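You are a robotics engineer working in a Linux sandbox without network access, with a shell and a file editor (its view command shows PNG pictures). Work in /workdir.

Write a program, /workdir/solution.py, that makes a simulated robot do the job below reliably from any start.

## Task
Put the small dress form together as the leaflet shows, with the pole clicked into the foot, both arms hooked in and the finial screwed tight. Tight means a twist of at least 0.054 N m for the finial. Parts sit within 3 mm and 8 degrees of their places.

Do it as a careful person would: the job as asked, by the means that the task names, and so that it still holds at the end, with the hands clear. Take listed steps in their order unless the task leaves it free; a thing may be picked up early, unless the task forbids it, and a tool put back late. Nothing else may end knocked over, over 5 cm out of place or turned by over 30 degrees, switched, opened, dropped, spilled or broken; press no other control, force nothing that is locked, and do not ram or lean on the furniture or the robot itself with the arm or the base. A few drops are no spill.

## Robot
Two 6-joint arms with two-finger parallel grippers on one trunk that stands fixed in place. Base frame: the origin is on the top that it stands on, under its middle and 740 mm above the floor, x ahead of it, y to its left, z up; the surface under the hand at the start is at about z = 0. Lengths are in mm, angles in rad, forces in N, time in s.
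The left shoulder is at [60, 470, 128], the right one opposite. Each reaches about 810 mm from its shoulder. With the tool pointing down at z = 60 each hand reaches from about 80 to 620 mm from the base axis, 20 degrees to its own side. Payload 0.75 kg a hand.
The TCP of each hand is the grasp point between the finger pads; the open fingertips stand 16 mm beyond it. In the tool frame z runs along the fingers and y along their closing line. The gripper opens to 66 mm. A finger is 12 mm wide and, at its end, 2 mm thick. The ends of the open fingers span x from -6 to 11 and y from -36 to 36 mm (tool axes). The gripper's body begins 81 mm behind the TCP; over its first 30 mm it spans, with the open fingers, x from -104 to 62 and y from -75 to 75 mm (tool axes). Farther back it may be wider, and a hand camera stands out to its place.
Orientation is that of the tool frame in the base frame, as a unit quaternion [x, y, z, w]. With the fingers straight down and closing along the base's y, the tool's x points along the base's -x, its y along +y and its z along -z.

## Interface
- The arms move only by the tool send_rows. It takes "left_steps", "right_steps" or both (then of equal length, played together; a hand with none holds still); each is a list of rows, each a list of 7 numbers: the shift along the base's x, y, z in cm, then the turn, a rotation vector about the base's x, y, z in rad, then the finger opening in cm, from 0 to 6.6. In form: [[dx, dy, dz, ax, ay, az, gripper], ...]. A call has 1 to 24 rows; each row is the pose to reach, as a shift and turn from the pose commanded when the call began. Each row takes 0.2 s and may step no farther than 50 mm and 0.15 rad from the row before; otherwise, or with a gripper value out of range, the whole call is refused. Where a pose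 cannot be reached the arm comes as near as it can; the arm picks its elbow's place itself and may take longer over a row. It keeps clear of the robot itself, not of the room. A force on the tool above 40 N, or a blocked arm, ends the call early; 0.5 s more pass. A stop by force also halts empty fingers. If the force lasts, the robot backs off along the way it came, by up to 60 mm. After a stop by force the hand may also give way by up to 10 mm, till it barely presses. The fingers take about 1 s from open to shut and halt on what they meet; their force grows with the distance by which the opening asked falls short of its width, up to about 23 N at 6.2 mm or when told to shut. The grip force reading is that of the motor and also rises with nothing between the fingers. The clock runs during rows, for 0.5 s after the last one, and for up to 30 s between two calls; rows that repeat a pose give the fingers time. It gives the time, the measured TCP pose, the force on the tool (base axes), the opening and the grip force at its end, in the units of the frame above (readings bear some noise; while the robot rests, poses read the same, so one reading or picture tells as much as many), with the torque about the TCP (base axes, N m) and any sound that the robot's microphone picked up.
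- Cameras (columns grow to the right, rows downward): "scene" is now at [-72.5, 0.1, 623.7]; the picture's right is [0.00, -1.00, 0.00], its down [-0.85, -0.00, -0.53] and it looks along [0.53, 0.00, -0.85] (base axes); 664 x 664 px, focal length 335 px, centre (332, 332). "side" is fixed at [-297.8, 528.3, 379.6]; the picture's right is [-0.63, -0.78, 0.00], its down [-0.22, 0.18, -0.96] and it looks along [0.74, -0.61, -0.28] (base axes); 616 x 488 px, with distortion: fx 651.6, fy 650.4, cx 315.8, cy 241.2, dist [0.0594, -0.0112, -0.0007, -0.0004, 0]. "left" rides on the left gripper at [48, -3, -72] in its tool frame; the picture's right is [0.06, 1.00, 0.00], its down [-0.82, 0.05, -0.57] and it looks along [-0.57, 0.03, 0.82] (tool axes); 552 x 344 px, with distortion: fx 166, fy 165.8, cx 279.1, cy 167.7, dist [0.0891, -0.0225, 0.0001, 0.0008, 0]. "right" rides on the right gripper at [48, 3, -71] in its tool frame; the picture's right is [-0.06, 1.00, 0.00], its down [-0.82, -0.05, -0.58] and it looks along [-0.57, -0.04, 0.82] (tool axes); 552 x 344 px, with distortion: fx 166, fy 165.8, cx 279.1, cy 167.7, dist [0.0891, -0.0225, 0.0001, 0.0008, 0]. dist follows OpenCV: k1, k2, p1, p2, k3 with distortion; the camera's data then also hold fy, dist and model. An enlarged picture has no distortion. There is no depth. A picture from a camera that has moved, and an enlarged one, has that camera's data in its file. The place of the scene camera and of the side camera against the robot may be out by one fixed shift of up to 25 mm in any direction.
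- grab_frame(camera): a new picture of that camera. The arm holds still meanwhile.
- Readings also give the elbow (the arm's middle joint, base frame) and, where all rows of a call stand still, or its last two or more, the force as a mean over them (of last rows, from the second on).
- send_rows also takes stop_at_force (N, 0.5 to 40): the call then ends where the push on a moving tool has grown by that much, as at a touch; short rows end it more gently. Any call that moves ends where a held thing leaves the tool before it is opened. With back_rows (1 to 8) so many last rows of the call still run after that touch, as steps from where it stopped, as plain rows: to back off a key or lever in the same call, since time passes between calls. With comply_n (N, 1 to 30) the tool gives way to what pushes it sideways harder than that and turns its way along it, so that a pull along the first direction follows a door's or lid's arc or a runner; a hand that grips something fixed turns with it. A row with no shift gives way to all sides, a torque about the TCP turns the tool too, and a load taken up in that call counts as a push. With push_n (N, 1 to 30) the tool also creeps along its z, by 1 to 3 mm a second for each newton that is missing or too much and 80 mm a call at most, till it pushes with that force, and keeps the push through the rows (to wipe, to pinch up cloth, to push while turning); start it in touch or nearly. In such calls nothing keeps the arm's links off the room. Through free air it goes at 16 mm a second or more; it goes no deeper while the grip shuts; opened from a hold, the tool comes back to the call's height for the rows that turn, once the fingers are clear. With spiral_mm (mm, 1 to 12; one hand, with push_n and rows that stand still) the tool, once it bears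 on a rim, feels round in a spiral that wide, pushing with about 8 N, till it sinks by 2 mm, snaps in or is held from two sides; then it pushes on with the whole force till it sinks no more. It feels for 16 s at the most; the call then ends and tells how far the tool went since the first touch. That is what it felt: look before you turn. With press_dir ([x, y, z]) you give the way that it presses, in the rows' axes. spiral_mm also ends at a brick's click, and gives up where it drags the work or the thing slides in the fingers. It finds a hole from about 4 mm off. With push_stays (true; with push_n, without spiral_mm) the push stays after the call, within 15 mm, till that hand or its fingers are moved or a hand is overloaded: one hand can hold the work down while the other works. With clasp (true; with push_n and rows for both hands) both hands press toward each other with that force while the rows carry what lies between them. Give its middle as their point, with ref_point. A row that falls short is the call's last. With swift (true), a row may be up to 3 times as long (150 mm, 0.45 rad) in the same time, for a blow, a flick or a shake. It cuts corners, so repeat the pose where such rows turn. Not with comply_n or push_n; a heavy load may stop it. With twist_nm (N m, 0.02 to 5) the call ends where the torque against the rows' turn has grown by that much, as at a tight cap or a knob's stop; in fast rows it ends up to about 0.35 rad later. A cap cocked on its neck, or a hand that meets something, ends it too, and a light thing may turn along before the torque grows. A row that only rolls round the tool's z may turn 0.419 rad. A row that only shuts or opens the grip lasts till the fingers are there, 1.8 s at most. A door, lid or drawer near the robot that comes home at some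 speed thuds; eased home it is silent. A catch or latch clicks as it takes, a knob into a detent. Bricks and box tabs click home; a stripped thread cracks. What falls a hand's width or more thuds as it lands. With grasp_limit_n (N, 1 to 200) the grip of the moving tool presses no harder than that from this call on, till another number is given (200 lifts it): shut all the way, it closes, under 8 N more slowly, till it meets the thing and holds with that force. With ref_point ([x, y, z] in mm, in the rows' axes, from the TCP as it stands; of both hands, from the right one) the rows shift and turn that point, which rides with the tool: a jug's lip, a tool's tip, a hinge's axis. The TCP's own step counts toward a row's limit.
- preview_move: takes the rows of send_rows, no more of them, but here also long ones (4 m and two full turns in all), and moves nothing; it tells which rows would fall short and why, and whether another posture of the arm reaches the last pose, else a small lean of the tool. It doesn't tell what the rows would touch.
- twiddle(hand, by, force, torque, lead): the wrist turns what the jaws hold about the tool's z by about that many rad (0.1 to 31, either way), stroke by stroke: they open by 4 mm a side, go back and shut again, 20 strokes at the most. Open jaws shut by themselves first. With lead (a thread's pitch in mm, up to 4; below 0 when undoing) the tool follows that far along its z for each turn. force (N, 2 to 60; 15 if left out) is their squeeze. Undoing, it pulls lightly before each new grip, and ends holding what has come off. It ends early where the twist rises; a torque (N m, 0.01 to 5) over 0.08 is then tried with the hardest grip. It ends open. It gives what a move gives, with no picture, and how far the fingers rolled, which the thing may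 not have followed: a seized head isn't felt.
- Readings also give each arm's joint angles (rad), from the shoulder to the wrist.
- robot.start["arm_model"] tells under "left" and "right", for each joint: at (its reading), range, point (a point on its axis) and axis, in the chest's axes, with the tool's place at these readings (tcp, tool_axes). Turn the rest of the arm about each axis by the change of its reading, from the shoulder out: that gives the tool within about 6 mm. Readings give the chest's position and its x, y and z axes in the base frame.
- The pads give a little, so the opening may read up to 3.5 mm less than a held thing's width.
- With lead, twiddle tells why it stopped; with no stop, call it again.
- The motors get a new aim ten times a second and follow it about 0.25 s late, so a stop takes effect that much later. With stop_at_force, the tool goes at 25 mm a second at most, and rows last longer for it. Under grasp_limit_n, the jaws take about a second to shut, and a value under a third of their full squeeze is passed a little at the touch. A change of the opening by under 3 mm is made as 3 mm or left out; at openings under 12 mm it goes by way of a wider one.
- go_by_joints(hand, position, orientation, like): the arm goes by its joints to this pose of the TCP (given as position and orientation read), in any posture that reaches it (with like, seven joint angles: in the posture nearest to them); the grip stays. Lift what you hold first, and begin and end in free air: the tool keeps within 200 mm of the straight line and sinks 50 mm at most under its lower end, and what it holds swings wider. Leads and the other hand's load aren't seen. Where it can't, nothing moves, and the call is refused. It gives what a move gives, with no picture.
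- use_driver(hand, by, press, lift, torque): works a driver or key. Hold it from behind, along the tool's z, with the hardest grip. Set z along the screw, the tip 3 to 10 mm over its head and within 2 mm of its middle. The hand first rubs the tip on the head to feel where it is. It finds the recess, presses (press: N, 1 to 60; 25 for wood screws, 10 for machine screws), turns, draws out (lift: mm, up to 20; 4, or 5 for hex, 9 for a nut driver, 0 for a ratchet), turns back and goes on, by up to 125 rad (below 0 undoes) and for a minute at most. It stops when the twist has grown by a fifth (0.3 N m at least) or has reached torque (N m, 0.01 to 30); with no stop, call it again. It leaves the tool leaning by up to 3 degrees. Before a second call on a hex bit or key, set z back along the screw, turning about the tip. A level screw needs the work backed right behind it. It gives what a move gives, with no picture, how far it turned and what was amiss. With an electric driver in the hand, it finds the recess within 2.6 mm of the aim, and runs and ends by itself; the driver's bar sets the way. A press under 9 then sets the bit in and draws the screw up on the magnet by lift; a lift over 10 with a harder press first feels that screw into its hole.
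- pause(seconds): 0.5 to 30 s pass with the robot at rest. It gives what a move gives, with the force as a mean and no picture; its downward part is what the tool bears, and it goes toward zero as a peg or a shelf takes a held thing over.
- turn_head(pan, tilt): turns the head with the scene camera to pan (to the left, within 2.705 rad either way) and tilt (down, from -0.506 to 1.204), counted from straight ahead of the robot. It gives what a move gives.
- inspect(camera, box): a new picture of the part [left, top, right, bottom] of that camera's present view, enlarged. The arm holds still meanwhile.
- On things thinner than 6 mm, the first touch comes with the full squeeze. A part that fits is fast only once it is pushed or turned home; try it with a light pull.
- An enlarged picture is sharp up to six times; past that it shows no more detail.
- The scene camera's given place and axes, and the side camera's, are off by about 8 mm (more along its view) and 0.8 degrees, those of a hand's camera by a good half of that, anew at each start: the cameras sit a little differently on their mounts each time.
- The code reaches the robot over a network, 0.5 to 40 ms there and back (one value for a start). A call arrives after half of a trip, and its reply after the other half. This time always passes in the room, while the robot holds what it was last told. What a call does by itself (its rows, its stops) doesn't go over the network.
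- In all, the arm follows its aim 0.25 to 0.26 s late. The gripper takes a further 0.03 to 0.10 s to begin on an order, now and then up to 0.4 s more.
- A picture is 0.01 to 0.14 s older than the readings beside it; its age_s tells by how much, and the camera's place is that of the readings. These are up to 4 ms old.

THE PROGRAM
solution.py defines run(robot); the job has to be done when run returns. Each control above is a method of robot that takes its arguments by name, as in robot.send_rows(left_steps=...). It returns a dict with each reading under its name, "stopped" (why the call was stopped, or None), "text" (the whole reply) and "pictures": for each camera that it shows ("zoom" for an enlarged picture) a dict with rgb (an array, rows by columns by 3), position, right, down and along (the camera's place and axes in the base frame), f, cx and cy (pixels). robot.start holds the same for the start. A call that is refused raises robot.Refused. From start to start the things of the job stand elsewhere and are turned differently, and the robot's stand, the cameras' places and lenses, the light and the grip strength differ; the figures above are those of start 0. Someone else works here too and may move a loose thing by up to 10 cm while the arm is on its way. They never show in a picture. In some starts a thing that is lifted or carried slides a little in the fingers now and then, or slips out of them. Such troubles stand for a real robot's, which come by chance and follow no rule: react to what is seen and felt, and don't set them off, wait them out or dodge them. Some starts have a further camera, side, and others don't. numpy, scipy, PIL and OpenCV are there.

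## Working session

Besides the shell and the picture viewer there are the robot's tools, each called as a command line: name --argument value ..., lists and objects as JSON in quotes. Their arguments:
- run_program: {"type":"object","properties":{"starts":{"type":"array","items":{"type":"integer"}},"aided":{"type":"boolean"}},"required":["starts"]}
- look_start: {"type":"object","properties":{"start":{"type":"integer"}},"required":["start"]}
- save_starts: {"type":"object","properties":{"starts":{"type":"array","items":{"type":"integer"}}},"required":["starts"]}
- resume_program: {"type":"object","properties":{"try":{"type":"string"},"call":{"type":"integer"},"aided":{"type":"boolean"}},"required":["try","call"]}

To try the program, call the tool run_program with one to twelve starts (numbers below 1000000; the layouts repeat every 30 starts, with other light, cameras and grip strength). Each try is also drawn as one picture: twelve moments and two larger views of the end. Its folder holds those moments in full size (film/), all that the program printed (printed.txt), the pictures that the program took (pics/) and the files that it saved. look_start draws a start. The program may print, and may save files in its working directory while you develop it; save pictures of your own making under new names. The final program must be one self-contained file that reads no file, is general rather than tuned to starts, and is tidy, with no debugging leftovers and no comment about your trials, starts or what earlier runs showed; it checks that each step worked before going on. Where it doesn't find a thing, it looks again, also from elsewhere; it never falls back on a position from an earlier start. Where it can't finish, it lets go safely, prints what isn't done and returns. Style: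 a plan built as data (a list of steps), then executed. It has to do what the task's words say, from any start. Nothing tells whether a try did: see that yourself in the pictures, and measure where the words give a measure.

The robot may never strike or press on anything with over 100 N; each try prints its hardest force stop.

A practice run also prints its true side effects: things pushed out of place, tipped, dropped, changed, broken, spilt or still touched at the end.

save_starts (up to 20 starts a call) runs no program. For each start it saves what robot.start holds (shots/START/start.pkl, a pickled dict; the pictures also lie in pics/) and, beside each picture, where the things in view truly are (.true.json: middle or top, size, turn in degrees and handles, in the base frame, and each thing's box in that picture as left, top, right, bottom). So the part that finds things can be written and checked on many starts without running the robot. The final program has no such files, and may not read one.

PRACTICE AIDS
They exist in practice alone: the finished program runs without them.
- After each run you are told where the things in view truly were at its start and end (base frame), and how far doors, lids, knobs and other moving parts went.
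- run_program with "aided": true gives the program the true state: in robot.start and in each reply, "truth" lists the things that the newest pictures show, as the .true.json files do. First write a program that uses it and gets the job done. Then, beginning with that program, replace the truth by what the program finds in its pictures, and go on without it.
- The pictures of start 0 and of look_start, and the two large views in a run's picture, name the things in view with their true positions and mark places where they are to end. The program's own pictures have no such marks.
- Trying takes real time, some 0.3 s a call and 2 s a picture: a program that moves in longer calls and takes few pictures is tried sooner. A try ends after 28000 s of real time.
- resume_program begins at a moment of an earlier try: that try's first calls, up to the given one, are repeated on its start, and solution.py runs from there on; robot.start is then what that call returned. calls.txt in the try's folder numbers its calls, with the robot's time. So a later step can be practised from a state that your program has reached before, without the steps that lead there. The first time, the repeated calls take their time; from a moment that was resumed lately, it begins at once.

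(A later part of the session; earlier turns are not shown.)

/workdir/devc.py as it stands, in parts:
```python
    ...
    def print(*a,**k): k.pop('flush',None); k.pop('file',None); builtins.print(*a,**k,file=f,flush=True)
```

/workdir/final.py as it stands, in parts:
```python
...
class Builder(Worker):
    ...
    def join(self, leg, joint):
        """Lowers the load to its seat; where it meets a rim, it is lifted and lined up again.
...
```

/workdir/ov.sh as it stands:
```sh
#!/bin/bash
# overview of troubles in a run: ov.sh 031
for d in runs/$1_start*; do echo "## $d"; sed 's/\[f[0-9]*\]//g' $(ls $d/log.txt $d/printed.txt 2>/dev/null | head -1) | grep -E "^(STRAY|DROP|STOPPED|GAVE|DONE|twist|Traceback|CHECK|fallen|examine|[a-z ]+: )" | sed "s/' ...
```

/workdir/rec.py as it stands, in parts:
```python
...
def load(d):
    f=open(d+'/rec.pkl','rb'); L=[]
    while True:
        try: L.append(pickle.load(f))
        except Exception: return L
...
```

run_program --starts '[8,114,119,120,121,123,129,134,135,142,146,147]' --aided true

```text
start 8: the program ran to its end; ended at 1519 s after 1030 calls; force stops 0; side effects: none; picture: runs/035_start8/film.png
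truly, at the start (base frame, mm): wooden stem middle [175.0, -114.0, 24.0], turned -46.0 degrees; hip block middle [139.0, 161.0, 28.0], turned 36.0 degrees; waist block middle [314.0, -296.0, 23.0], turned 64.0 degrees; chest block middle [147.0, -251.0, 26.0], turned -16.0 degrees; shoulder block middle [273.0, 214.0, 23.0], turned 99.0 degrees; neck block middle [-14.0, 100.0, 11.0], turned -74.0 degrees; neck plate middle [282.0, 313.0, 14.0], turned -27.0 degrees; padded arm middle [130.0, 8.0, 17.0], turned 0.0 degrees; padded arm middle [316.0, 12.0, 17.0], turned -180.0 degrees; square pole middle [335.0, 145.0, 123.0], turned -90.0 degrees; finial middle [354.0, -160.0, 22.0], turned -25.0 degrees; leaflet middle [484.0, 10.0, 142.0], turned -90.0 degrees; brown project board middle [320.0, 10.0, 19.0], turned -90.0 degrees; dress form foot middle [230.0, 10.0, 32.0], turned -90.0 degrees
truly, at the end (base frame, mm): wooden stem middle [230.0, 10.0, 69.0], turned -90.0 degrees; hip block middle [230.0, 10.0, 103.0], turned 90.0 degrees; waist block middle [230.0, 10.0, 136.0], turned 90.0 degrees; chest block middle [230.0, 10.0, 166.0], turned 90.0 degrees; shoulder block middle [230.0, 10.0, 197.0], turned 90.0 degrees; neck block middle [230.0, 10.0, 221.0], turned -90.0 degrees; neck plate middle [230.0, 10.0, 237.0], turned 179.0 degrees; padded arm middle [230.0, 51.0, 163.0], turned 90.0 degrees; padded arm middle [230.0, -31.0, 163.0], turned -90.0 degrees; square pole middle [230.0, 10.0, 138.0], turned 180.0 degrees; finial middle [230.0, 10.0, 255.0], turned 92.0 degrees
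DONE

start 114: the program ran to its end; ended at 1742 s after 1215 calls; force stops 0; side effects: none; picture: runs/035_start114/film.png
truly, at the start (base frame, mm): wooden stem middle [120.0, -115.0, 24.0], turned -90.0 degrees; hip block middle [150.0, 155.0, 28.0], turned 71.0 degrees; waist block middle [401.0, -275.0, 23.0], turned -152.0 degrees; chest block middle [167.0, -222.0, 26.0], turned 177.0 degrees; shoulder block middle [276.0, 316.0, 23.0], turned 22.0 degrees; neck block middle [-45.0, -97.0, 11.0], turned -141.0 degrees; neck plate middle [207.0, -87.0, 14.0], turned -114.0 degrees; padded arm middle [130.0, 8.0, 17.0], turned 0.0 degrees; padded arm middle [316.0, 12.0, 17.0], turned -180.0 degrees; square pole middle [335.0, 145.0, 123.0], turned -90.0 degrees; finial middle [353.0, -106.0, 22.0], turned -32.0 degrees; leaflet middle [484.0, 10.0, 142.0], turned -90.0 degrees; brown project board middle [320.0, 10.0, 19.0], turned -90.0 degrees; dress form foot middle [230.0, 10.0, 32.0], turned -90.0 degrees
truly, at the end (base frame, mm): wooden stem middle [231.0, 10.0, 69.0], turned -1.0 degrees; hip block middle [231.0, 10.0, 103.0], turned 90.0 degrees; waist block middle [230.0, 10.0, 136.0], turned -91.0 degrees; chest block middle [230.0, 10.0, 166.0], turned -92.0 degrees; shoulder block middle [230.0, 10.0, 197.0], turned -92.0 degrees; neck block middle [230.0, 10.0, 221.0], turned -91.0 degrees; neck plate middle [230.0, 10.0, 237.0], turned 180.0 degrees; padded arm middle [229.0, -32.0, 163.0], turned -92.0 degrees; padded arm middle [232.0, 51.0, 163.0], turned 88.0 degrees; square pole middle [230.0, 10.0, 138.0], turned 180.0 degrees; finial middle [230.0, 10.0, 255.0], turned 64.0 degrees
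DONE

start 119: the program ran to its end; ended at 1578 s after 1042 calls; force stops 0; side effects: none; picture: runs/035_start119/film.png
truly, at the start (base frame, mm): wooden stem middle [140.0, -138.0, 24.0], turned 115.0 degrees; hip block middle [112.0, 288.0, 28.0], turned -134.0 degrees; waist block middle [309.0, -294.0, 23.0], turned 163.0 degrees; chest block middle [159.0, -261.0, 26.0], turned -170.0 degrees; shoulder block middle [285.0, 313.0, 23.0], turned -165.0 degrees; neck block middle [54.0, 132.0, 18.0], turned -40.0 degrees; neck plate middle [285.0, -131.0, 14.0], turned -53.0 degrees; padded arm middle [130.0, 8.0, 17.0], turned 0.0 degrees; padded arm middle [316.0, 12.0, 17.0], turned -180.0 degrees; square pole middle [335.0, 145.0, 123.0], turned -90.0 degrees; finial middle [174.0, 146.0, 22.0], turned 180.0 degrees; leaflet middle [484.0, 10.0, 142.0], turned -90.0 degrees; brown project board middle [320.0, 10.0, 19.0], turned -90.0 degrees; dress form foot middle [230.0, 10.0, 32.0], turned -90.0 degrees
truly, at the end (base frame, mm): wooden stem middle [231.0, 9.0, 69.0], turned 88.0 degrees; hip block middle [231.0, 9.0, 103.0], turned 89.0 degrees; waist block middle [231.0, 9.0, 136.0], turned -92.0 degrees; chest block middle [231.0, 9.0, 166.0], turned -91.0 degrees; shoulder block middle [231.0, 9.0, 197.0], turned 89.0 degrees; neck block middle [231.0, 9.0, 221.0], turned -90.0 degrees; neck plate middle [231.0, 9.0, 237.0], turned -90.0 degrees; padded arm middle [232.0, 50.0, 163.0], turned 89.0 degrees; padded arm middle [230.0, -32.0, 163.0], turned -91.0 degrees; square pole middle [231.0, 9.0, 138.0], turned 180.0 degrees; finial middle [231.0, 9.0, 255.0], turned 87.0 degrees
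DONE

start 120: the program ran to its end; ended at 1507 s after 1050 calls; force stops 0; side effects: none; picture: runs/035_start120/film.png
truly, at the start (base frame, mm): wooden stem middle [264.0, -187.0, 24.0], turned -42.0 degrees; hip block middle [299.0, 101.0, 28.0], turned -6.0 degrees; waist block middle [415.0, -185.0, 23.0], turned -173.0 degrees; chest block middle [374.0, -325.0, 26.0], turned -173.0 degrees; shoulder block middle [427.0, 264.0, 23.0], turned -36.0 degrees; neck block middle [147.0, -103.0, 11.0], turned -35.0 degrees; neck plate middle [258.0, 272.0, 14.0], turned -148.0 degrees; padded arm middle [280.0, -42.0, 17.0], turned 0.0 degrees; padded arm middle [466.0, -38.0, 17.0], turned -180.0 degrees; square pole middle [485.0, 95.0, 123.0], turned -90.0 degrees; finial middle [418.0, 115.0, 22.0], turned -101.0 degrees; dress form foot middle [380.0, -40.0, 32.0], turned -90.0 degrees; brown project board middle [470.0, -40.0, 19.0], turned -90.0 degrees; leaflet middle [634.0, -40.0, 142.0], turned -90.0 degrees
truly, at the end (base frame, mm): wooden stem middle [381.0, -40.0, 69.0], turned 89.0 degrees; hip block middle [381.0, -40.0, 103.0], turned -91.0 degrees; waist block middle [380.0, -40.0, 136.0], turned -92.0 degrees; chest block middle [381.0, -40.0, 166.0], turned -91.0 degrees; shoulder block middle [380.0, -40.0, 197.0], turned -92.0 degrees; neck block middle [380.0, -40.0, 221.0], turned -91.0 degrees; neck plate middle [380.0, -40.0, 237.0], turned 89.0 degrees; padded arm middle [382.0, 1.0, 163.0], turned 88.0 degrees; padded arm middle [379.0, -81.0, 163.0], turned -92.0 degrees; square pole middle [380.0, -40.0, 138.0], turned 179.0 degrees; finial middle [380.0, -40.0, 255.0], turned -82.0 degrees
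DONE

start 121: the program ran to its end; ended at 1598 s after 1072 calls; force stops 0; side effects: none; picture: runs/035_start121/film.png
truly, at the start (base frame, mm): wooden stem middle [270.0, -188.0, 24.0], turned 33.0 degrees; hip block middle [284.0, 227.0, 28.0], turned 135.0 degrees; waist block middle [446.0, -238.0, 23.0], turned 169.0 degrees; chest block middle [326.0, -289.0, 26.0], turned 31.0 degrees; shoulder block middle [401.0, 274.0, 23.0], turned 47.0 degrees; neck block middle [147.0, 59.0, 11.0], turned 163.0 degrees; neck plate middle [390.0, 95.0, 14.0], turned -105.0 degrees; padded arm middle [280.0, -42.0, 17.0], turned 0.0 degrees; padded arm middle [466.0, -38.0, 17.0], turned -180.0 degrees; square pole middle [485.0, 95.0, 123.0], turned -90.0 degrees; finial middle [438.0, 135.0, 22.0], turned -141.0 degrees; dress form foot middle [380.0, -40.0, 32.0], turned -90.0 degrees; brown project board middle [470.0, -40.0, 19.0], turned -90.0 degrees; leaflet middle [634.0, -40.0, 142.0], turned -90.0 degrees
truly, at the end (base frame, mm): wooden stem middle [381.0, -40.0, 69.0], turned 179.0 degrees; hip block middle [380.0, -41.0, 103.0], turned -91.0 degrees; waist block middle [380.0, -40.0, 136.0], turned -91.0 degrees; chest block middle [380.0, -40.0, 166.0], turned -90.0 degrees; shoulder block middle [380.0, -41.0, 197.0], turned -94.0 degrees; neck block middle [380.0, -41.0, 221.0], turned 90.0 degrees; neck plate middle [380.0, -41.0, 237.0], turned -180.0 degrees; padded arm middle [384.0, 0.0, 163.0], turned 86.0 degrees; padded arm middle [377.0, -82.0, 163.0], turned -94.0 degrees; square pole middle [380.0, -41.0, 138.0], turned 180.0 degrees; finial middle [380.0, -41.0, 255.0], turned 105.0 degrees
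DONE

start 123: the program ran to its end; ended at 1575 s after 1024 calls; force stops 0; side effects: none; picture: runs/035_start123/film.png
truly, at the start (base frame, mm): wooden stem middle [120.0, -115.0, 24.0], turned -90.0 degrees; hip block middle [181.0, 298.0, 28.0], turned 41.0 degrees; waist block middle [351.0, -264.0, 23.0], turned -14.0 degrees; chest block middle [138.0, -248.0, 26.0], turned 148.0 degrees; shoulder block middle [276.0, 252.0, 23.0], turned 88.0 degrees; neck block middle [85.0, 126.0, 20.0], turned 29.0 degrees; neck plate middle [266.0, 115.0, 14.0], turned 5.0 degrees; padded arm middle [130.0, 8.0, 17.0], turned 0.0 degrees; padded arm middle [316.0, 12.0, 17.0], turned -180.0 degrees; square pole middle [335.0, 145.0, 123.0], turned -90.0 degrees; finial middle [226.0, -204.0, 22.0], turned 70.0 degrees; leaflet middle [484.0, 10.0, 142.0], turned -90.0 degrees; brown project board middle [320.0, 10.0, 19.0], turned -90.0 degrees; dress form foot middle [230.0, 10.0, 32.0], turned -90.0 degrees
truly, at the end (base frame, mm): wooden stem middle [231.0, 10.0, 69.0], turned 0.0 degrees; hip block middle [230.0, 9.0, 103.0], turned -90.0 degrees; waist block middle [230.0, 10.0, 136.0], turned 89.0 degrees; chest block middle [230.0, 10.0, 166.0], turned 89.0 degrees; shoulder block middle [230.0, 9.0, 197.0], turned 90.0 degrees; neck block middle [230.0, 9.0, 221.0], turned 90.0 degrees; neck plate middle [230.0, 10.0, 237.0], turned -90.0 degrees; padded arm middle [230.0, -32.0, 163.0], turned -90.0 degrees; padded arm middle [230.0, 51.0, 163.0], turned 90.0 degrees; square pole middle [230.0, 10.0, 138.0], turned 180.0 degrees; finial middle [230.0, 10.0, 255.0], turned 170.0 degrees
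DONE

start 129: the program ran to its end; ended at 1442 s after 950 calls; force stops 0; side effects: none; picture: runs/035_start129/film.png
truly, at the start (base frame, mm): wooden stem middle [264.0, -86.0, 24.0], turned -69.0 degrees; hip block middle [267.0, 346.0, 28.0], turned -12.0 degrees; waist block middle [509.0, -252.0, 23.0], turned 179.0 degrees; chest block middle [374.0, -111.0, 26.0], turned -125.0 degrees; shoulder block middle [381.0, 298.0, 23.0], turned 54.0 degrees; neck block middle [248.0, 192.0, 20.0], turned 47.0 degrees; neck plate middle [491.0, 299.0, 14.0], turned 171.0 degrees; padded arm middle [280.0, 58.0, 17.0], turned 0.0 degrees; padded arm middle [466.0, 62.0, 17.0], turned -180.0 degrees; square pole middle [485.0, 195.0, 123.0], turned -90.0 degrees; finial middle [370.0, -236.0, 22.0], turned -149.0 degrees; dress form foot middle [380.0, 60.0, 32.0], turned -90.0 degrees; brown project board middle [470.0, 60.0, 19.0], turned -90.0 degrees; leaflet middle [634.0, 60.0, 142.0], turned -90.0 degrees
truly, at the end (base frame, mm): wooden stem middle [380.0, 59.0, 69.0], turned 0.0 degrees; hip block middle [380.0, 59.0, 103.0], turned 90.0 degrees; waist block middle [380.0, 60.0, 136.0], turned -90.0 degrees; chest block middle [380.0, 59.0, 166.0], turned -90.0 degrees; shoulder block middle [381.0, 59.0, 197.0], turned 90.0 degrees; neck block middle [380.0, 59.0, 221.0], turned -90.0 degrees; neck plate middle [380.0, 59.0, 237.0], turned -179.0 degrees; padded arm middle [381.0, 100.0, 163.0], turned 90.0 degrees; padded arm middle [380.0, 18.0, 163.0], turned -90.0 degrees; square pole middle [380.0, 59.0, 138.0], turned -180.0 degrees; finial middle [380.0, 59.0, 255.0], turned -145.0 degrees
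DONE

start 134: the program ran to its end; ended at 1526 s after 1038 calls; force stops 0; side effects: none; picture: runs/035_start134/film.png
truly, at the start (base frame, mm): wooden stem middle [287.0, -188.0, 24.0], turned -21.0 degrees; hip block middle [407.0, 191.0, 28.0], turned 158.0 degrees; waist block middle [450.0, -225.0, 23.0], turned 19.0 degrees; chest block middle [350.0, -276.0, 26.0], turned 179.0 degrees; shoulder block middle [392.0, 80.0, 23.0], turned -175.0 degrees; neck block middle [152.0, 31.0, 11.0], turned 38.0 degrees; neck plate middle [397.0, 267.0, 14.0], turned -146.0 degrees; padded arm middle [280.0, -42.0, 17.0], turned 0.0 degrees; padded arm middle [466.0, -38.0, 17.0], turned -180.0 degrees; square pole middle [485.0, 95.0, 123.0], turned -90.0 degrees; finial middle [499.0, 142.0, 22.0], turned -126.0 degrees; dress form foot middle [380.0, -40.0, 32.0], turned -90.0 degrees; brown project board middle [470.0, -40.0, 19.0], turned -90.0 degrees; leaflet middle [634.0, -40.0, 142.0], turned -90.0 degrees
truly, at the end (base frame, mm): wooden stem middle [381.0, -40.0, 69.0], turned 0.0 degrees; hip block middle [381.0, -41.0, 103.0], turned 90.0 degrees; waist block middle [381.0, -41.0, 136.0], turned 89.0 degrees; chest block middle [380.0, -41.0, 166.0], turned -90.0 degrees; shoulder block middle [381.0, -41.0, 197.0], turned 90.0 degrees; neck block middle [380.0, -41.0, 221.0], turned 90.0 degrees; neck plate middle [381.0, -41.0, 237.0], turned 90.0 degrees; padded arm middle [381.0, 0.0, 163.0], turned 90.0 degrees; padded arm middle [381.0, -82.0, 163.0], turned -90.0 degrees; square pole middle [381.0, -41.0, 138.0], turned 180.0 degrees; finial middle [381.0, -41.0, 255.0], turned -125.0 degrees
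DONE

start 135: the program ran to its end; ended at 1583 s after 1114 calls; force stops 0; side effects: none; picture: runs/035_start135/film.png
truly, at the start (base frame, mm): wooden stem middle [120.0, -115.0, 24.0], turned -90.0 degrees; hip block middle [134.0, 312.0, 28.0], turned 127.0 degrees; waist block middle [312.0, -201.0, 23.0], turned -82.0 degrees; chest block middle [139.0, -236.0, 26.0], turned 22.0 degrees; shoulder block middle [264.0, 304.0, 23.0], turned -80.0 degrees; neck block middle [120.0, 135.0, 20.0], turned -90.0 degrees; neck plate middle [154.0, -161.0, 14.0], turned 100.0 degrees; padded arm middle [130.0, 8.0, 17.0], turned 0.0 degrees; padded arm middle [316.0, 12.0, 17.0], turned -180.0 degrees; square pole middle [335.0, 145.0, 123.0], turned -90.0 degrees; finial middle [177.0, 161.0, 22.0], turned -52.0 degrees; leaflet middle [484.0, 10.0, 142.0], turned -90.0 degrees; brown project board middle [320.0, 10.0, 19.0], turned -90.0 degrees; dress form foot middle [230.0, 10.0, 32.0], turned -90.0 degrees
truly, at the end (base frame, mm): wooden stem middle [231.0, 9.0, 69.0], turned 2.0 degrees; hip block middle [231.0, 9.0, 103.0], turned -89.0 degrees; waist block middle [231.0, 9.0, 136.0], turned -89.0 degrees; chest block middle [231.0, 9.0, 166.0], turned 94.0 degrees; shoulder block middle [231.0, 9.0, 197.0], turned 94.0 degrees; neck block middle [230.0, 9.0, 221.0], turned -90.0 degrees; neck plate middle [231.0, 9.0, 237.0], turned 90.0 degrees; padded arm middle [227.0, 50.0, 163.0], turned 94.0 degrees; padded arm middle [234.0, -32.0, 163.0], turned -86.0 degrees; square pole middle [231.0, 9.0, 138.0], turned 180.0 degrees; finial middle [231.0, 9.0, 255.0], turned -57.0 degrees
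DONE

start 142: the program ran to its end; ended at 1596 s after 1072 calls; force stops 0; side effects: none; picture: runs/035_start142/film.png
truly, at the start (base frame, mm): wooden stem middle [158.0, -101.0, 24.0], turned -78.0 degrees; hip block middle [97.0, 278.0, 28.0], turned -87.0 degrees; waist block middle [306.0, -210.0, 23.0], turned 6.0 degrees; chest block middle [273.0, -299.0, 26.0], turned 179.0 degrees; shoulder block middle [247.0, 310.0, 23.0], turned 162.0 degrees; neck block middle [73.0, 190.0, 20.0], turned 5.0 degrees; neck plate middle [347.0, 269.0, 14.0], turned -7.0 degrees; padded arm middle [130.0, 8.0, 17.0], turned 0.0 degrees; padded arm middle [316.0, 12.0, 17.0], turned -180.0 degrees; square pole middle [335.0, 145.0, 123.0], turned -90.0 degrees; finial middle [204.0, -205.0, 22.0], turned 178.0 degrees; leaflet middle [484.0, 10.0, 142.0], turned -90.0 degrees; brown project board middle [320.0, 10.0, 19.0], turned -90.0 degrees; dress form foot middle [230.0, 10.0, 32.0], turned -90.0 degrees
truly, at the end (base frame, mm): wooden stem middle [230.0, 10.0, 69.0], turned 1.0 degrees; hip block middle [230.0, 10.0, 103.0], turned 91.0 degrees; waist block middle [230.0, 10.0, 136.0], turned 91.0 degrees; chest block middle [230.0, 10.0, 166.0], turned -89.0 degrees; shoulder block middle [230.0, 10.0, 197.0], turned -89.0 degrees; neck block middle [230.0, 10.0, 221.0], turned 91.0 degrees; neck plate middle [230.0, 10.0, 237.0], turned 1.0 degrees; padded arm middle [229.0, 51.0, 163.0], turned 91.0 degrees; padded arm middle [231.0, -31.0, 163.0], turned -89.0 degrees; square pole middle [230.0, 10.0, 138.0], turned -179.0 degrees; finial middle [230.0, 10.0, 255.0], turned -72.0 degrees
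DONE

start 146: the program ran to its end; ended at 1500 s after 997 calls; force stops 0; side effects: none; picture: runs/035_start146/film.png
truly, at the start (base frame, mm): wooden stem middle [120.0, -115.0, 24.0], turned -90.0 degrees; hip block middle [153.0, 310.0, 28.0], turned 75.0 degrees; waist block middle [358.0, -294.0, 23.0], turned 152.0 degrees; chest block middle [219.0, -251.0, 26.0], turned -80.0 degrees; shoulder block middle [313.0, 274.0, 23.0], turned -140.0 degrees; neck block middle [85.0, 139.0, 20.0], turned 26.0 degrees; neck plate middle [138.0, 108.0, 14.0], turned -39.0 degrees; padded arm middle [130.0, 8.0, 17.0], turned 0.0 degrees; padded arm middle [316.0, 12.0, 17.0], turned -180.0 degrees; square pole middle [335.0, 145.0, 123.0], turned -90.0 degrees; finial middle [303.0, -176.0, 22.0], turned 107.0 degrees; leaflet middle [484.0, 10.0, 142.0], turned -90.0 degrees; brown project board middle [320.0, 10.0, 19.0], turned -90.0 degrees; dress form foot middle [230.0, 10.0, 32.0], turned -90.0 degrees
truly, at the end (base frame, mm): wooden stem middle [230.0, 9.0, 69.0], turned 0.0 degrees; hip block middle [231.0, 9.0, 103.0], turned -89.0 degrees; waist block middle [230.0, 9.0, 136.0], turned -89.0 degrees; chest block middle [230.0, 9.0, 166.0], turned -90.0 degrees; shoulder block middle [231.0, 9.0, 197.0], turned -91.0 degrees; neck block middle [231.0, 9.0, 221.0], turned 91.0 degrees; neck plate middle [230.0, 9.0, 237.0], turned 0.0 degrees; padded arm middle [231.0, 50.0, 163.0], turned 89.0 degrees; padded arm middle [230.0, -32.0, 163.0], turned -91.0 degrees; square pole middle [230.0, 9.0, 138.0], turned -180.0 degrees; finial middle [230.0, 9.0, 255.0], turned -147.0 degrees
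DONE

start 147: the program ran to its end; ended at 1588 s after 1068 calls; force stops 0; side effects: none; picture: runs/035_start147/film.png
truly, at the start (base frame, mm): wooden stem middle [120.0, -115.0, 24.0], turned -90.0 degrees; hip block middle [180.0, 286.0, 28.0], turned -64.0 degrees; waist block middle [309.0, -159.0, 23.0], turned 71.0 degrees; chest block middle [212.0, -293.0, 26.0], turned -179.0 degrees; shoulder block middle [314.0, 229.0, 23.0], turned -166.0 degrees; neck block middle [87.0, 167.0, 20.0], turned -172.0 degrees; neck plate middle [214.0, 131.0, 14.0], turned 37.0 degrees; padded arm middle [130.0, 8.0, 17.0], turned 0.0 degrees; padded arm middle [316.0, 12.0, 17.0], turned -180.0 degrees; square pole middle [335.0, 145.0, 123.0], turned -90.0 degrees; finial middle [168.0, -170.0, 22.0], turned -142.0 degrees; leaflet middle [484.0, 10.0, 142.0], turned -90.0 degrees; brown project board middle [320.0, 10.0, 19.0], turned -90.0 degrees; dress form foot middle [230.0, 10.0, 32.0], turned -90.0 degrees
truly, at the end (base frame, mm): wooden stem middle [231.0, 9.0, 69.0], turned 0.0 degrees; hip block middle [231.0, 9.0, 103.0], turned 91.0 degrees; waist block middle [231.0, 9.0, 136.0], turned 90.0 degrees; chest block middle [231.0, 9.0, 166.0], turned 90.0 degrees; shoulder block middle [230.0, 9.0, 197.0], turned 90.0 degrees; neck block middle [230.0, 9.0, 221.0], turned -90.0 degrees; neck plate middle [230.0, 9.0, 237.0], turned -90.0 degrees; padded arm middle [230.0, 50.0, 163.0], turned 90.0 degrees; padded arm middle [230.0, -32.0, 163.0], turned -90.0 degrees; square pole middle [230.0, 9.0, 138.0], turned -180.0 degrees; finial middle [230.0, 9.0, 255.0], turned -74.0 degrees
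DONE
```

```bash
cd /workdir
export OMP_NUM_THREADS=1 OPENBLAS_NUM_THREADS=1; ./ov.sh 035 120 8 | grep -v "DONE\|twist 13 0.1"; cat > t_yaw.py <<'E'
# history of the shoulder's true yaw (off the nearest right angle), with plan steps.  t_yaw.py RUN
import sys,re,glob; from rec import load
for d in sorted(glob.glob('runs/%s_start*'%sys.argv[1])):
    L=load(d); steps={int(m[2]):m[1] for m in re.finditer(r'===== (\d+) .* call (\d+)',open(d+'/log.txt').read())}; out=[]; last=None; on=False
    for n,(name,k,r) in enumerate(L):
        if n in steps and int(steps[n])>=11: out.append('|%s|'%steps[n])
        t=[t for t in r.get('truth',[]) if 'shoulder' in t['name']]
        if t and 190<t[0]['centre'][2]<262 and t[0]['tilt']<3:
            y=(t[0]['yaw']+45)%90-45; z=int(t[0]['centre'][2])
            if y!=last: out.append('%d%s'%(y,'' if z<199 else '@%d'%z)); last=y
    print(d[9:],' '.join(out))
E
python3 t_yaw.py 035; python3 t_yaw.py 034
```

```text
## runs/035_start114
  examine neck block 0.98 [-0.0, 0.1, 0.7, 0.1, 0.0, 0.0] [-274.5, -106.5, 11.8] 0.03
  set the finial on the pole: the finial is not where it was
  STRAY finial
  examine finial 0.79 [0.6, -0.5, -1.6, -2.2, -1.8, -172.9] [32.8, -144.8, 19.8] 1.81
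  twist 13 0.05
## runs/035_start119
  fallen neck block 0.9 [-176.8, 120.9, 22.5] 33.84 28
  CHECK ['neck [-0.8 -1.1  4.5] yaw 4 tilt 34/34']
  examine neck block 0.93 [0.3, 0.3, -3.0, -0.1, 0.8, -0.0] [-176.3, 121.2, 19.6] 33.06
  twist 13 0.05
## runs/035_start120
  CHECK ['first arm [-0.3  0.1  1.7] yaw 0 tilt 88/88', ]
  examine neck block 0.95 [-0.4, 0.2, 1.1, -0.1, 0.2, 0.3] [-232.9, -62.5, 12.2] 0.09
## runs/035_start121
  CHECK ['first arm [-1.4  0.3  1.8] yaw 0 tilt 88/88']
  STOPPED left stopped in row 1 (left hand): the held thing left the tool; the commanded pose is now the measured one [6.3
  slide on the shoulder block: the shoulder block has slipped out of the fingers
  fallen shoulder block 0.71 [52.9, -61.6, 176.3] 85.26 20
  examine neck block 0.97 [-0.1, -0.1, 0.1, -0.0, 0.2, -0.1] [-232.7, 98.7, 11.2] 0.12
## runs/035_start123
  examine neck block 0.93 [-0.4, -0.5, 1.9, -0.0, 0.1, 0.0] [-145.3, 115.5, 22.1] 0.1
## runs/035_start129
  examine neck block 0.81 [-0.2, -0.4, 0.5, -0.2, 0.1, -1.6] [-132.0, 131.7, 20.6] 0.09
## runs/035_start134
  slide on the stem: the wooden stem is not where it was
  STRAY wooden stem
  examine wooden stem 0.85 [0.4, -0.1, -0.5, 0.3, -0.2, 0.0] [-118.0, -240.3, 23.4] 0.03
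  examine neck block 0.97 [0.1, -0.0, -0.3, -0.0, 0.1, -0.5] [-227.8, 71.2, 10.8] 0.09
## runs/035_start135
  examine neck block 0.89 [-0.6, -0.6, 1.8, -0.3, 0.1, 0.0] [-110.5, 124.3, 22.0] 0.22
  twist 13 0.02
## runs/035_start142
  STOPPED right stopped in row 23 (right hand): the held thing left the tool; the commanded pose is now the measured one [
  slide on the waist block: the right arm was stopped on its way: stopped in row 23 (right hand): the held thing left the 
  examine waist block 0.93 [-0.6, 0.3, 1.0, 0.1, 0.3, -0.2] [46.2, -203.8, 23.8] 0.11
  examine neck block 0.89 [-0.2, -0.3, 0.9, 0.0, -0.0, -0.1] [-157.1, 179.5, 21.1] 0.07
## runs/035_start146
  examine neck block 0.91 [-0.2, -0.6, 1.2, -0.2, 0.1, -0.2] [-145.1, 128.4, 21.3] 0.09
## runs/035_start147
  examine neck block 0.83 [-0.3, -0.6, 1.3, -0.2, 0.2, -0.0] [-143.1, 156.3, 21.5] 0.15
  twist 13 0.03
## runs/035_start8
  slide on the chest block: the chest block is not where it was
  STRAY chest block
  examine chest block 0.96 [-0.1, 0.1, 0.4, 0.0, 0.1, -0.1] [-22.3, -257.9, 26.7] 0.02
  examine neck block 1.0 [0.0, 0.1, -0.1, 0.1, -0.1, -0.0] [-244.1, 90.3, 10.9] 0.08
start114 0@260 1@248 0@230 |11| |12| -1 -2 |13| |14| |15| |16| |17|
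start119 1@258 |11| 0 1 |12| 0 -1 |13| |14| |15| |16| |17|
start120 0@258 -1@254 0@217 -1@201 0 |11| -1 |12| |13| |14| |15| |16| -2 |17|
start121 -5 |11| -4 -5 |12| -6 -5 |13| |14| |15| |16| -4 |17|
start123 0@261 |11| 1 0 |12| |13| |14| |15| |16| |17|
start129 0@261 |11| |12| |13| |14| |15| |16| |17|
start134 -1@260 0 |11| 1 |12| 0 |13| |14| |15| |16| |17|
start135 34@232 1@259 0@257 1@247 0@229 |11| 2 3 5 4 5 6 5 6 5 |12| 6 |13| 5 |14| |15| |16| 4 |17|
start142 0@258 1@254 0@249 1@231 |11| 2 |12| 1 |13| |14| |15| |16| |17|
start146 0@258 |11| -1 0 -1 |12| 0 -1 -2 -1 |13| |14| |15| |16| |17|
start147 0@261 1@233 0@213 |11| 1 0 |12| -1 0 |13| |14| |15| |16| |17|
start8 1@259 |11| |12| 0 |13| |14| |15| |16| |17|
start10 0@260 1@257 0@228 1@208 |11| 0 |12| 1 |13| |14| |15| |16| |17|
start102 0@259 1@257 0@249 1@233 0 1 |11| 0 1 |12| |13| |14| |15| |16| |17|
start107 7@243 0@259 |11| 1 0 1 |12| 2 |13| |14| |15| |16| 1 |17|
start111 -1@261 0@254 -1@251 0 |11| -1 -2 |12| -1 |13| |14| |15| |16| -2 |17|
start114 1@255 |11| |12| 0 |13|
start119 0@261 1@249 0@230 |11| 1 3 |12|
start13 0@259 |11| 1 0 1 0 |12| |13| |14| |15| |16| |17|
start20 41@228 -1@261 0@254 -1@227 0 |11| 1 -1 |12| 0 -1 |13| |14| |15| |16| |17|
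start8 1@260 0@255 1@254 0@227 1@208 |11| 2 3
start96 0@261 -1@257 0@251 -1@248 0@202 -1 |11| 0 |12| |13| |14| |15| |16| |17|
```

```bash
cd /workdir; wc -l src/*; cat src/m_build.py
```

```text
   101 src/a_base.py
    93 src/b_view.py
   140 src/c_grid.py
   242 src/d_shape.py
   167 src/e_parts.py
   161 src/f_arm.py
   157 src/g_space.py
   184 src/h_rig.py
   191 src/i_find.py
   225 src/j_bench.py
   231 src/k_plan.py
   374 src/l_work.py
   273 src/m_build.py
    53 src/n_run.py
  2592 total
# ---------------------------------------------------------------- putting the form together

STACK = ("stem", "hip", "waist", "chest", "shoulder", "neck", "plate", "finial")
THREAD_START, THREAD_END, THREAD_PITCH = 7.5, 1.5, 1.0
TIGHT = 0.085
SIDE_PUSHES, TOP_PUSHES = (8, 11, 14, 17, 20), (10, 14, 18, 22, 26, 30)


class Joint:
    """How a part goes onto its base, straight down to one of some seats (poses in the frame of the base).

    Its nose meets the base when it is mouth mm over the seat; from narrows on it fits closely.
    For the first look it keeps off by standoff. It has met the rim when it lags so many mm behind its aim.
    """

    def __init__(self, base, seats, mouth, narrows=None, nose=(0, 0, 0), standoff=(0, 0, 12), lag=11):
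        self.base, self.origin, self.mouth, self.narrows = base, base.place, mouth, narrows or mouth
        self.nose, self.standoff, self.lag = np.array(nose), np.array(standoff), lag
        self.seats = [inv(base.place) @ seat for seat in seats]

    def places(self):
        return [self.base.place @ seat for seat in self.seats]

    def surroundings(self, *places):
        """Points round the nose of a part in these poses."""
        return np.vstack([apply(place, self.nose) + box((-32, 32), (-32, 32), (-30, 45)).corners for place in places])


class Builder(Worker):
    """The steps of the leaflet."""

    def level(self, key):
        """The height at which a part of the stack stands."""
        below = sum(self.parts[k].height for k in STACK[:STACK.index(key)])
        return BOARD_TOP + SOCKET_TOP + below

    def joint(self, key):
        part, foot, pole, shoulder = (self.parts[k] for k in (key, "foot", "pole", "shoulder"))
        if key == "pole":
            seats = [foot.place @ pose((SOCKET_FLOOR + 0.6) * EZ) @ turn for turn in part.turns()]
            return Joint(foot, seats, SOCKET_TOP - SOCKET_FLOOR - 0.6, standoff=(0, 0, 40))
        if key in STACK:
            height = self.level(key) + THREAD_START * (key == "finial")
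            seat = upright((*pole.centre()[:2], height), np.pi / 2 + wrap(yaw_of(foot.place), np.pi / 2))
            mouth = pole.place[2, 3] + POLE_LENGTH - height
            return Joint(pole, [seat @ turn for turn in part.turns()], mouth, (mouth - STUD_LENGTH) * (key != "finial"))
        seats = [shoulder.place @ turn @ pose((-ARM_HOLE, 0, shoulder.height)) for turn in shoulder.turns()]
        hooked = [p.place for p in self.bench.placed() if p.fitted and p.name == part.name]
        seats = [seat for seat in seats if all(norm(gap(seat, place)[:3]) > 20 for place in hooked)]
        return Joint(shoulder, seats, PEG_LENGTH, nose=-PEG_LENGTH * EZ, standoff=(-12, 0, 10), lag=6)

    def line_up(self, leg, joint, seat, height):
        """Brings the load to a height over its seat, unless it has slid in the fingers."""
        arm, free = leg.arm, height > joint.mouth
        for round_ in range(5):
            near = joint.surroundings(shifted(joint.base.place @ seat, height * EZ), arm.load.place)
            self.regard(arm, joint, near, free and not round_)
            if free and leg.slipped():
                return False
            place = shifted(joint.base.place @ seat, height * EZ)
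            miss = apply(place, joint.nose) - apply(arm.load.place, joint.nose)
            if norm(miss * (1, 1, 0.2)) < 1.0 and norm(gap(place, arm.load.place)[3:]) < 1.2 * DEG:
                break
            wary = free and not round_ and norm(miss * (1, 1, 0.15)) > 3
            aim = place @ pose(0.3 * wary * joint.standoff) @ inv(arm.held)
            if norm(miss) > 15:
                self.rig.glide(arm, aim)
            left = self.rig.settle(arm, aim, 0.6 + wary, 6, apply(arm.held, joint.nose), (1, 1, 0.15))
            log("line up", round_, miss, left)  # DEV
        return True

    def bed(self, arm, seat, height, entered):
        """Pushes a load that has entered down to its seat, and rights it if it cants; gives the height it has then."""
        for round_ in range(4):
            if round_ or height > 3:
                self.ease(arm)
                self.sink(arm, seat, min(2, height - 0.1), 12 if height < 30 else 20, 13)
            self.ease(arm)
            self.regard(arm, wide=False)
            miss = gap(arm.load.place, seat)
            height = miss[2]
            if height > entered or (height < 3.5 and norm(miss[3:5]) < 3.5 * DEG):
                break
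        return height

    def join(self, leg, joint):
        """Lowers the load to its seat; where it meets a rim, it is lifted and lined up again.

        Gives the seat, or nothing if the grip has to be planned anew.
        """
        arm, base = leg.arm, joint.base
        seat, hover = inv(base.place) @ leg.stop.place, joint.mouth + 6
        above, seated = shifted(leg.stop.place, hover * EZ), leg.stop.place @ inv(arm.held)
        self.go(arm, arm.readings_for(above @ pose(joint.standoff) @ inv(arm.held)))
        tools = straight(arm.tool(), seated, 40, 1) + [backed(seated, STANDOFF)]
        if arm.opening > 2:
            self.watch(joint.surroundings(above, arm.load.place), [arm.load, base], tools)
        entered = max(joint.narrows - 4, joint.narrows / 2)
        for attempt in range(8):
            if not self.line_up(leg, joint, seat, hover):
                return None
            aside = np.r_[RANDOM.normal(0, 0.15 * attempt, 2), 0]
            height = self.sink(arm, shifted(base.place @ seat, aside), entered - 1, 3, joint.lag, 0.3)
            if height < entered:
                height = self.bed(arm, base.place @ seat, height, entered)
                if height < min(7, entered):
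                    return base.place @ seat
            hover = (joint.narrows if height < joint.mouth - 6 else joint.mouth) + 6
            self.ease(arm)
            self.rig.glide(arm, shifted(arm.tool(), (hover + 1 - height) * EZ), 4)
        arm.load.tried.append(leg.grip)
        raise Trouble(f"the {arm.load.name} does not go in")

    def sits(self, part, seat, arm=None):
        """Looks, with the head and perhaps a hand, whether a part sits at a seat, and if so notes it there."""
        points = apply(seat, part.skin)
        points = np.vstack([points - 10, points + 10])
        views, slack = self.views(arm, points) if arm else ([self.rig.scene_view(points)], 0.3)
        blockers = self.bench.blockers(part)
        fit = fit_shapes([(part.shape, seat, part.doubt([1, 1, 2], (1.5, 1.5, 3)))], views, blockers, slack=slack)[0]
        miss = gap(fit.place, seat)
        log("sits", part.name, round(fit.share, 2), miss / spread(1, 1))  # DEV
        show(views, [(part, fit)], blockers)  # DEV
        if fit.share > 0.5 and norm(gap(fit.place @ pose(part.middle), seat @ pose(part.middle)) / spread(4.5, 10)) < 1:
            part.place = fit.place if part.name == "padded arm" else upright(seat[:3, 3], yaw_of(fit.place))
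            part.fitted = part.sure = True
        return part.fitted

    def bring(self, key):
        """Brings a part to its seat; gives the arm that holds it there, and the seat."""
        part = self.parts[key]
        self.review()
        self.look_for(self.parts["foot"])
        self.parts["foot"].fitted = True
        joint = self.joint(key)
        if not part.sure and not any(self.sits(part, place) for place in joint.places()[:2]):
            self.look_for(part)
        if part.fitted:
            return None, part.place
        for _ in range(3):
            leg = self.fetch(part, [Stop(place, joint.mouth + 12, "goal") for place in joint.places()])
            seat = self.join(leg, joint)
            if seat is not None:
                return leg.arm, seat
        raise Trouble(f"the {part.name} keeps sliding in the fingers")

    def push(self, arm, forces):
        """Presses down harder and harder till the pole has clicked or the fingers lose their hold.

        Tells whether the pole was borne: it has clicked, or it stood the lightest push.
        """
        height, borne = arm.tool()[2, 3], False
        for force in forces:
            stopped = self.rig.press(arm, force, comply_n=2)
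            if stopped or "snap" in self.rig.heard or arm.tool()[2, 3] < height - 7:
                break
            borne = True
        self.rig.anchor(arm)
        return borne or "snap" in self.rig.heard

    def fit(self, key):
        """Puts a part on the form and lets it go."""
        arm, seat = self.bring(key)
        if arm:
            if key == "pole" and not self.push(arm, SIDE_PUSHES):
                raise Trouble("the pole does not stand in the socket")
            self.let_go(arm)
            if not self.sits(self.parts[key], seat, arm):
                self.parts[key].lose()
                raise Trouble(f"the {self.parts[key].name} does not sit right")

    def hook(self, key):
        """Hooks in a padded arm: the one beyond the foot first, since it can reach one side only."""
        loose = [k for k, part in self.parts.items() if part.name == "padded arm" and not part.fitted]
        rank = {k: (self.holder(self.parts[k]) is not None, self.parts[k].place is not None and
                    self.parts[k].centre()[0] > 0) for k in loose}
        self.fit(max(loose, key=rank.get))

    def bear_on(self, pole):
        """Takes the standing pole by its stud and bears on its shoulder."""
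        planner = Planner(self.bench, pole, [], stud_grips())
        options = planner.ranked([(Stop(pole.place, 0, "goal"),)])
        if not options:
            raise Trouble("the top of the pole is out of reach")
        leg = planner.leg(options[0])
        self.reach_for(leg.arm, pole, leg.grip, leg.width)
        if self.rig.jaws(leg.arm, 0, grasp_limit_n=200) > 2:
            self.push(leg.arm, TOP_PUSHES)
        self.let_go(leg.arm)

    def click(self, key):
        """Where the pole has not clicked under a hold on its sides, pushes it home from above."""
        pole = self.parts[key]
        if "snap" not in self.rig.heard:
            pole.lose()
            self.review()
            self.look_for(pole)
            if pole.fitted:
                self.bear_on(pole)
            else:
                self.fit(key)
        if "snap" not in self.rig.heard:
            raise Trouble("the pole did not click")

    def stroke(self, arm, tools, squeeze, stops=1):
        """Turns the hand through some poses and back; gives the mean torque that it read at its stops on the way."""
        rig, joints, readings = self.rig, arm.readings_for(tools), []
        rig.settle(arm, tools[0], 1.0, 4)
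        if squeeze and not 22 < rig.jaws(arm, 0, grasp_limit_n=squeeze) < 30:
            raise Trouble("the fingers did not get the finial")
        for piece in np.array_split(joints[1:], stops):
            stopped = rig.drive(arm, piece, learn=False)
            readings.append(arm.twist)
            if stopped:
                break
        rig.jaws(arm, opening_for(27))
        rig.drive(arm, joints[travel(joints, arm.joints).argmin()::-1])
        return np.mean(readings)

    def tighten(self, key):
        """Screws the finial down in strokes about its axis, with a light grip that slips when it is home.

        The twist is what the torque reads more in a firm stroke than in one with open fingers.
        """
        self.review()
        finial = self.parts[key]
        arm = min(self.arms, key=lambda arm: norm(apply(arm.base(), arm.shoulder) - finial.centre()))
        outward = finial.centre() - apply(arm.base(), arm.shoulder)
        azimuths = np.arctan2(outward[1], outward[0]) + np.linspace(45, -45, 19) * DEG
        grips = np.array([aimed(13 * EZ, azimuth, 30 * DEG) @ pose((-3.5, 0, -9)) for azimuth in azimuths])
        finial.place = pose(finial.place[:3, 3])
        self.reach_for(arm, finial, grips[0], 27)
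        squeezes = [13, 13, 13, 16, 19, 23]
        for _ in range(8):
            ends = []
            for run in (grips, grips[::-1]):
                self.rig.drive(arm, arm.readings_for(pose(finial.place[:3, 3]) @ run))
                ends.append(self.spot(arm, finial, run is grips)[:3, 3])
            tools = np.array([pose(centre) for centre in np.linspace(ends[1], ends[0], len(grips))]) @ grips
            left = finial.place[2, 3] - self.level(key) - THREAD_END
            log("finial left", left)  # DEV
            strokes = int(np.clip(4 * left / THREAD_PITCH + 3, 3, 9))
            for _ in range(strokes):
                self.stroke(arm, tools, 7)
            finial.place = shifted(finial.place, -min(left, strokes * THREAD_PITCH / 4) * EZ)
            if left < 2:
                twist = np.mean([self.stroke(arm, tools[:9], squeezes[0], 8) - self.stroke(arm, tools[:9], 0, 8)
                                 for _ in range(2)])
                log("twist", squeezes[0], twist)  # DEV
                squeezes = squeezes[1:] or squeezes
                if twist > TIGHT:
                    return self.let_go(arm)
        raise Trouble("the finial does not get tight")

    def inspect(self):
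        """With the hands clear, looks whether all parts are still on the form; a padded arm can be put back."""
        self.review()
        for part in self.bench.strays([part for part in self.bench.form() if part.name == "padded arm"]):
            part.lose()
        for key, part in self.parts.items():
            if not part.fitted:
                self.fit(key)
                self.review()
        strays = self.bench.strays(self.bench.form(), 0.35)
        if strays:
            raise Trouble("not seen in place: " + ", ".join(part.name for part in strays))

    def stand_down(self):
        """Lays down what the hands hold and takes them out of the way."""
        for arm in self.arms:
            if arm.load:
                self.set_aside(arm)
        self.park(*self.arms)
```

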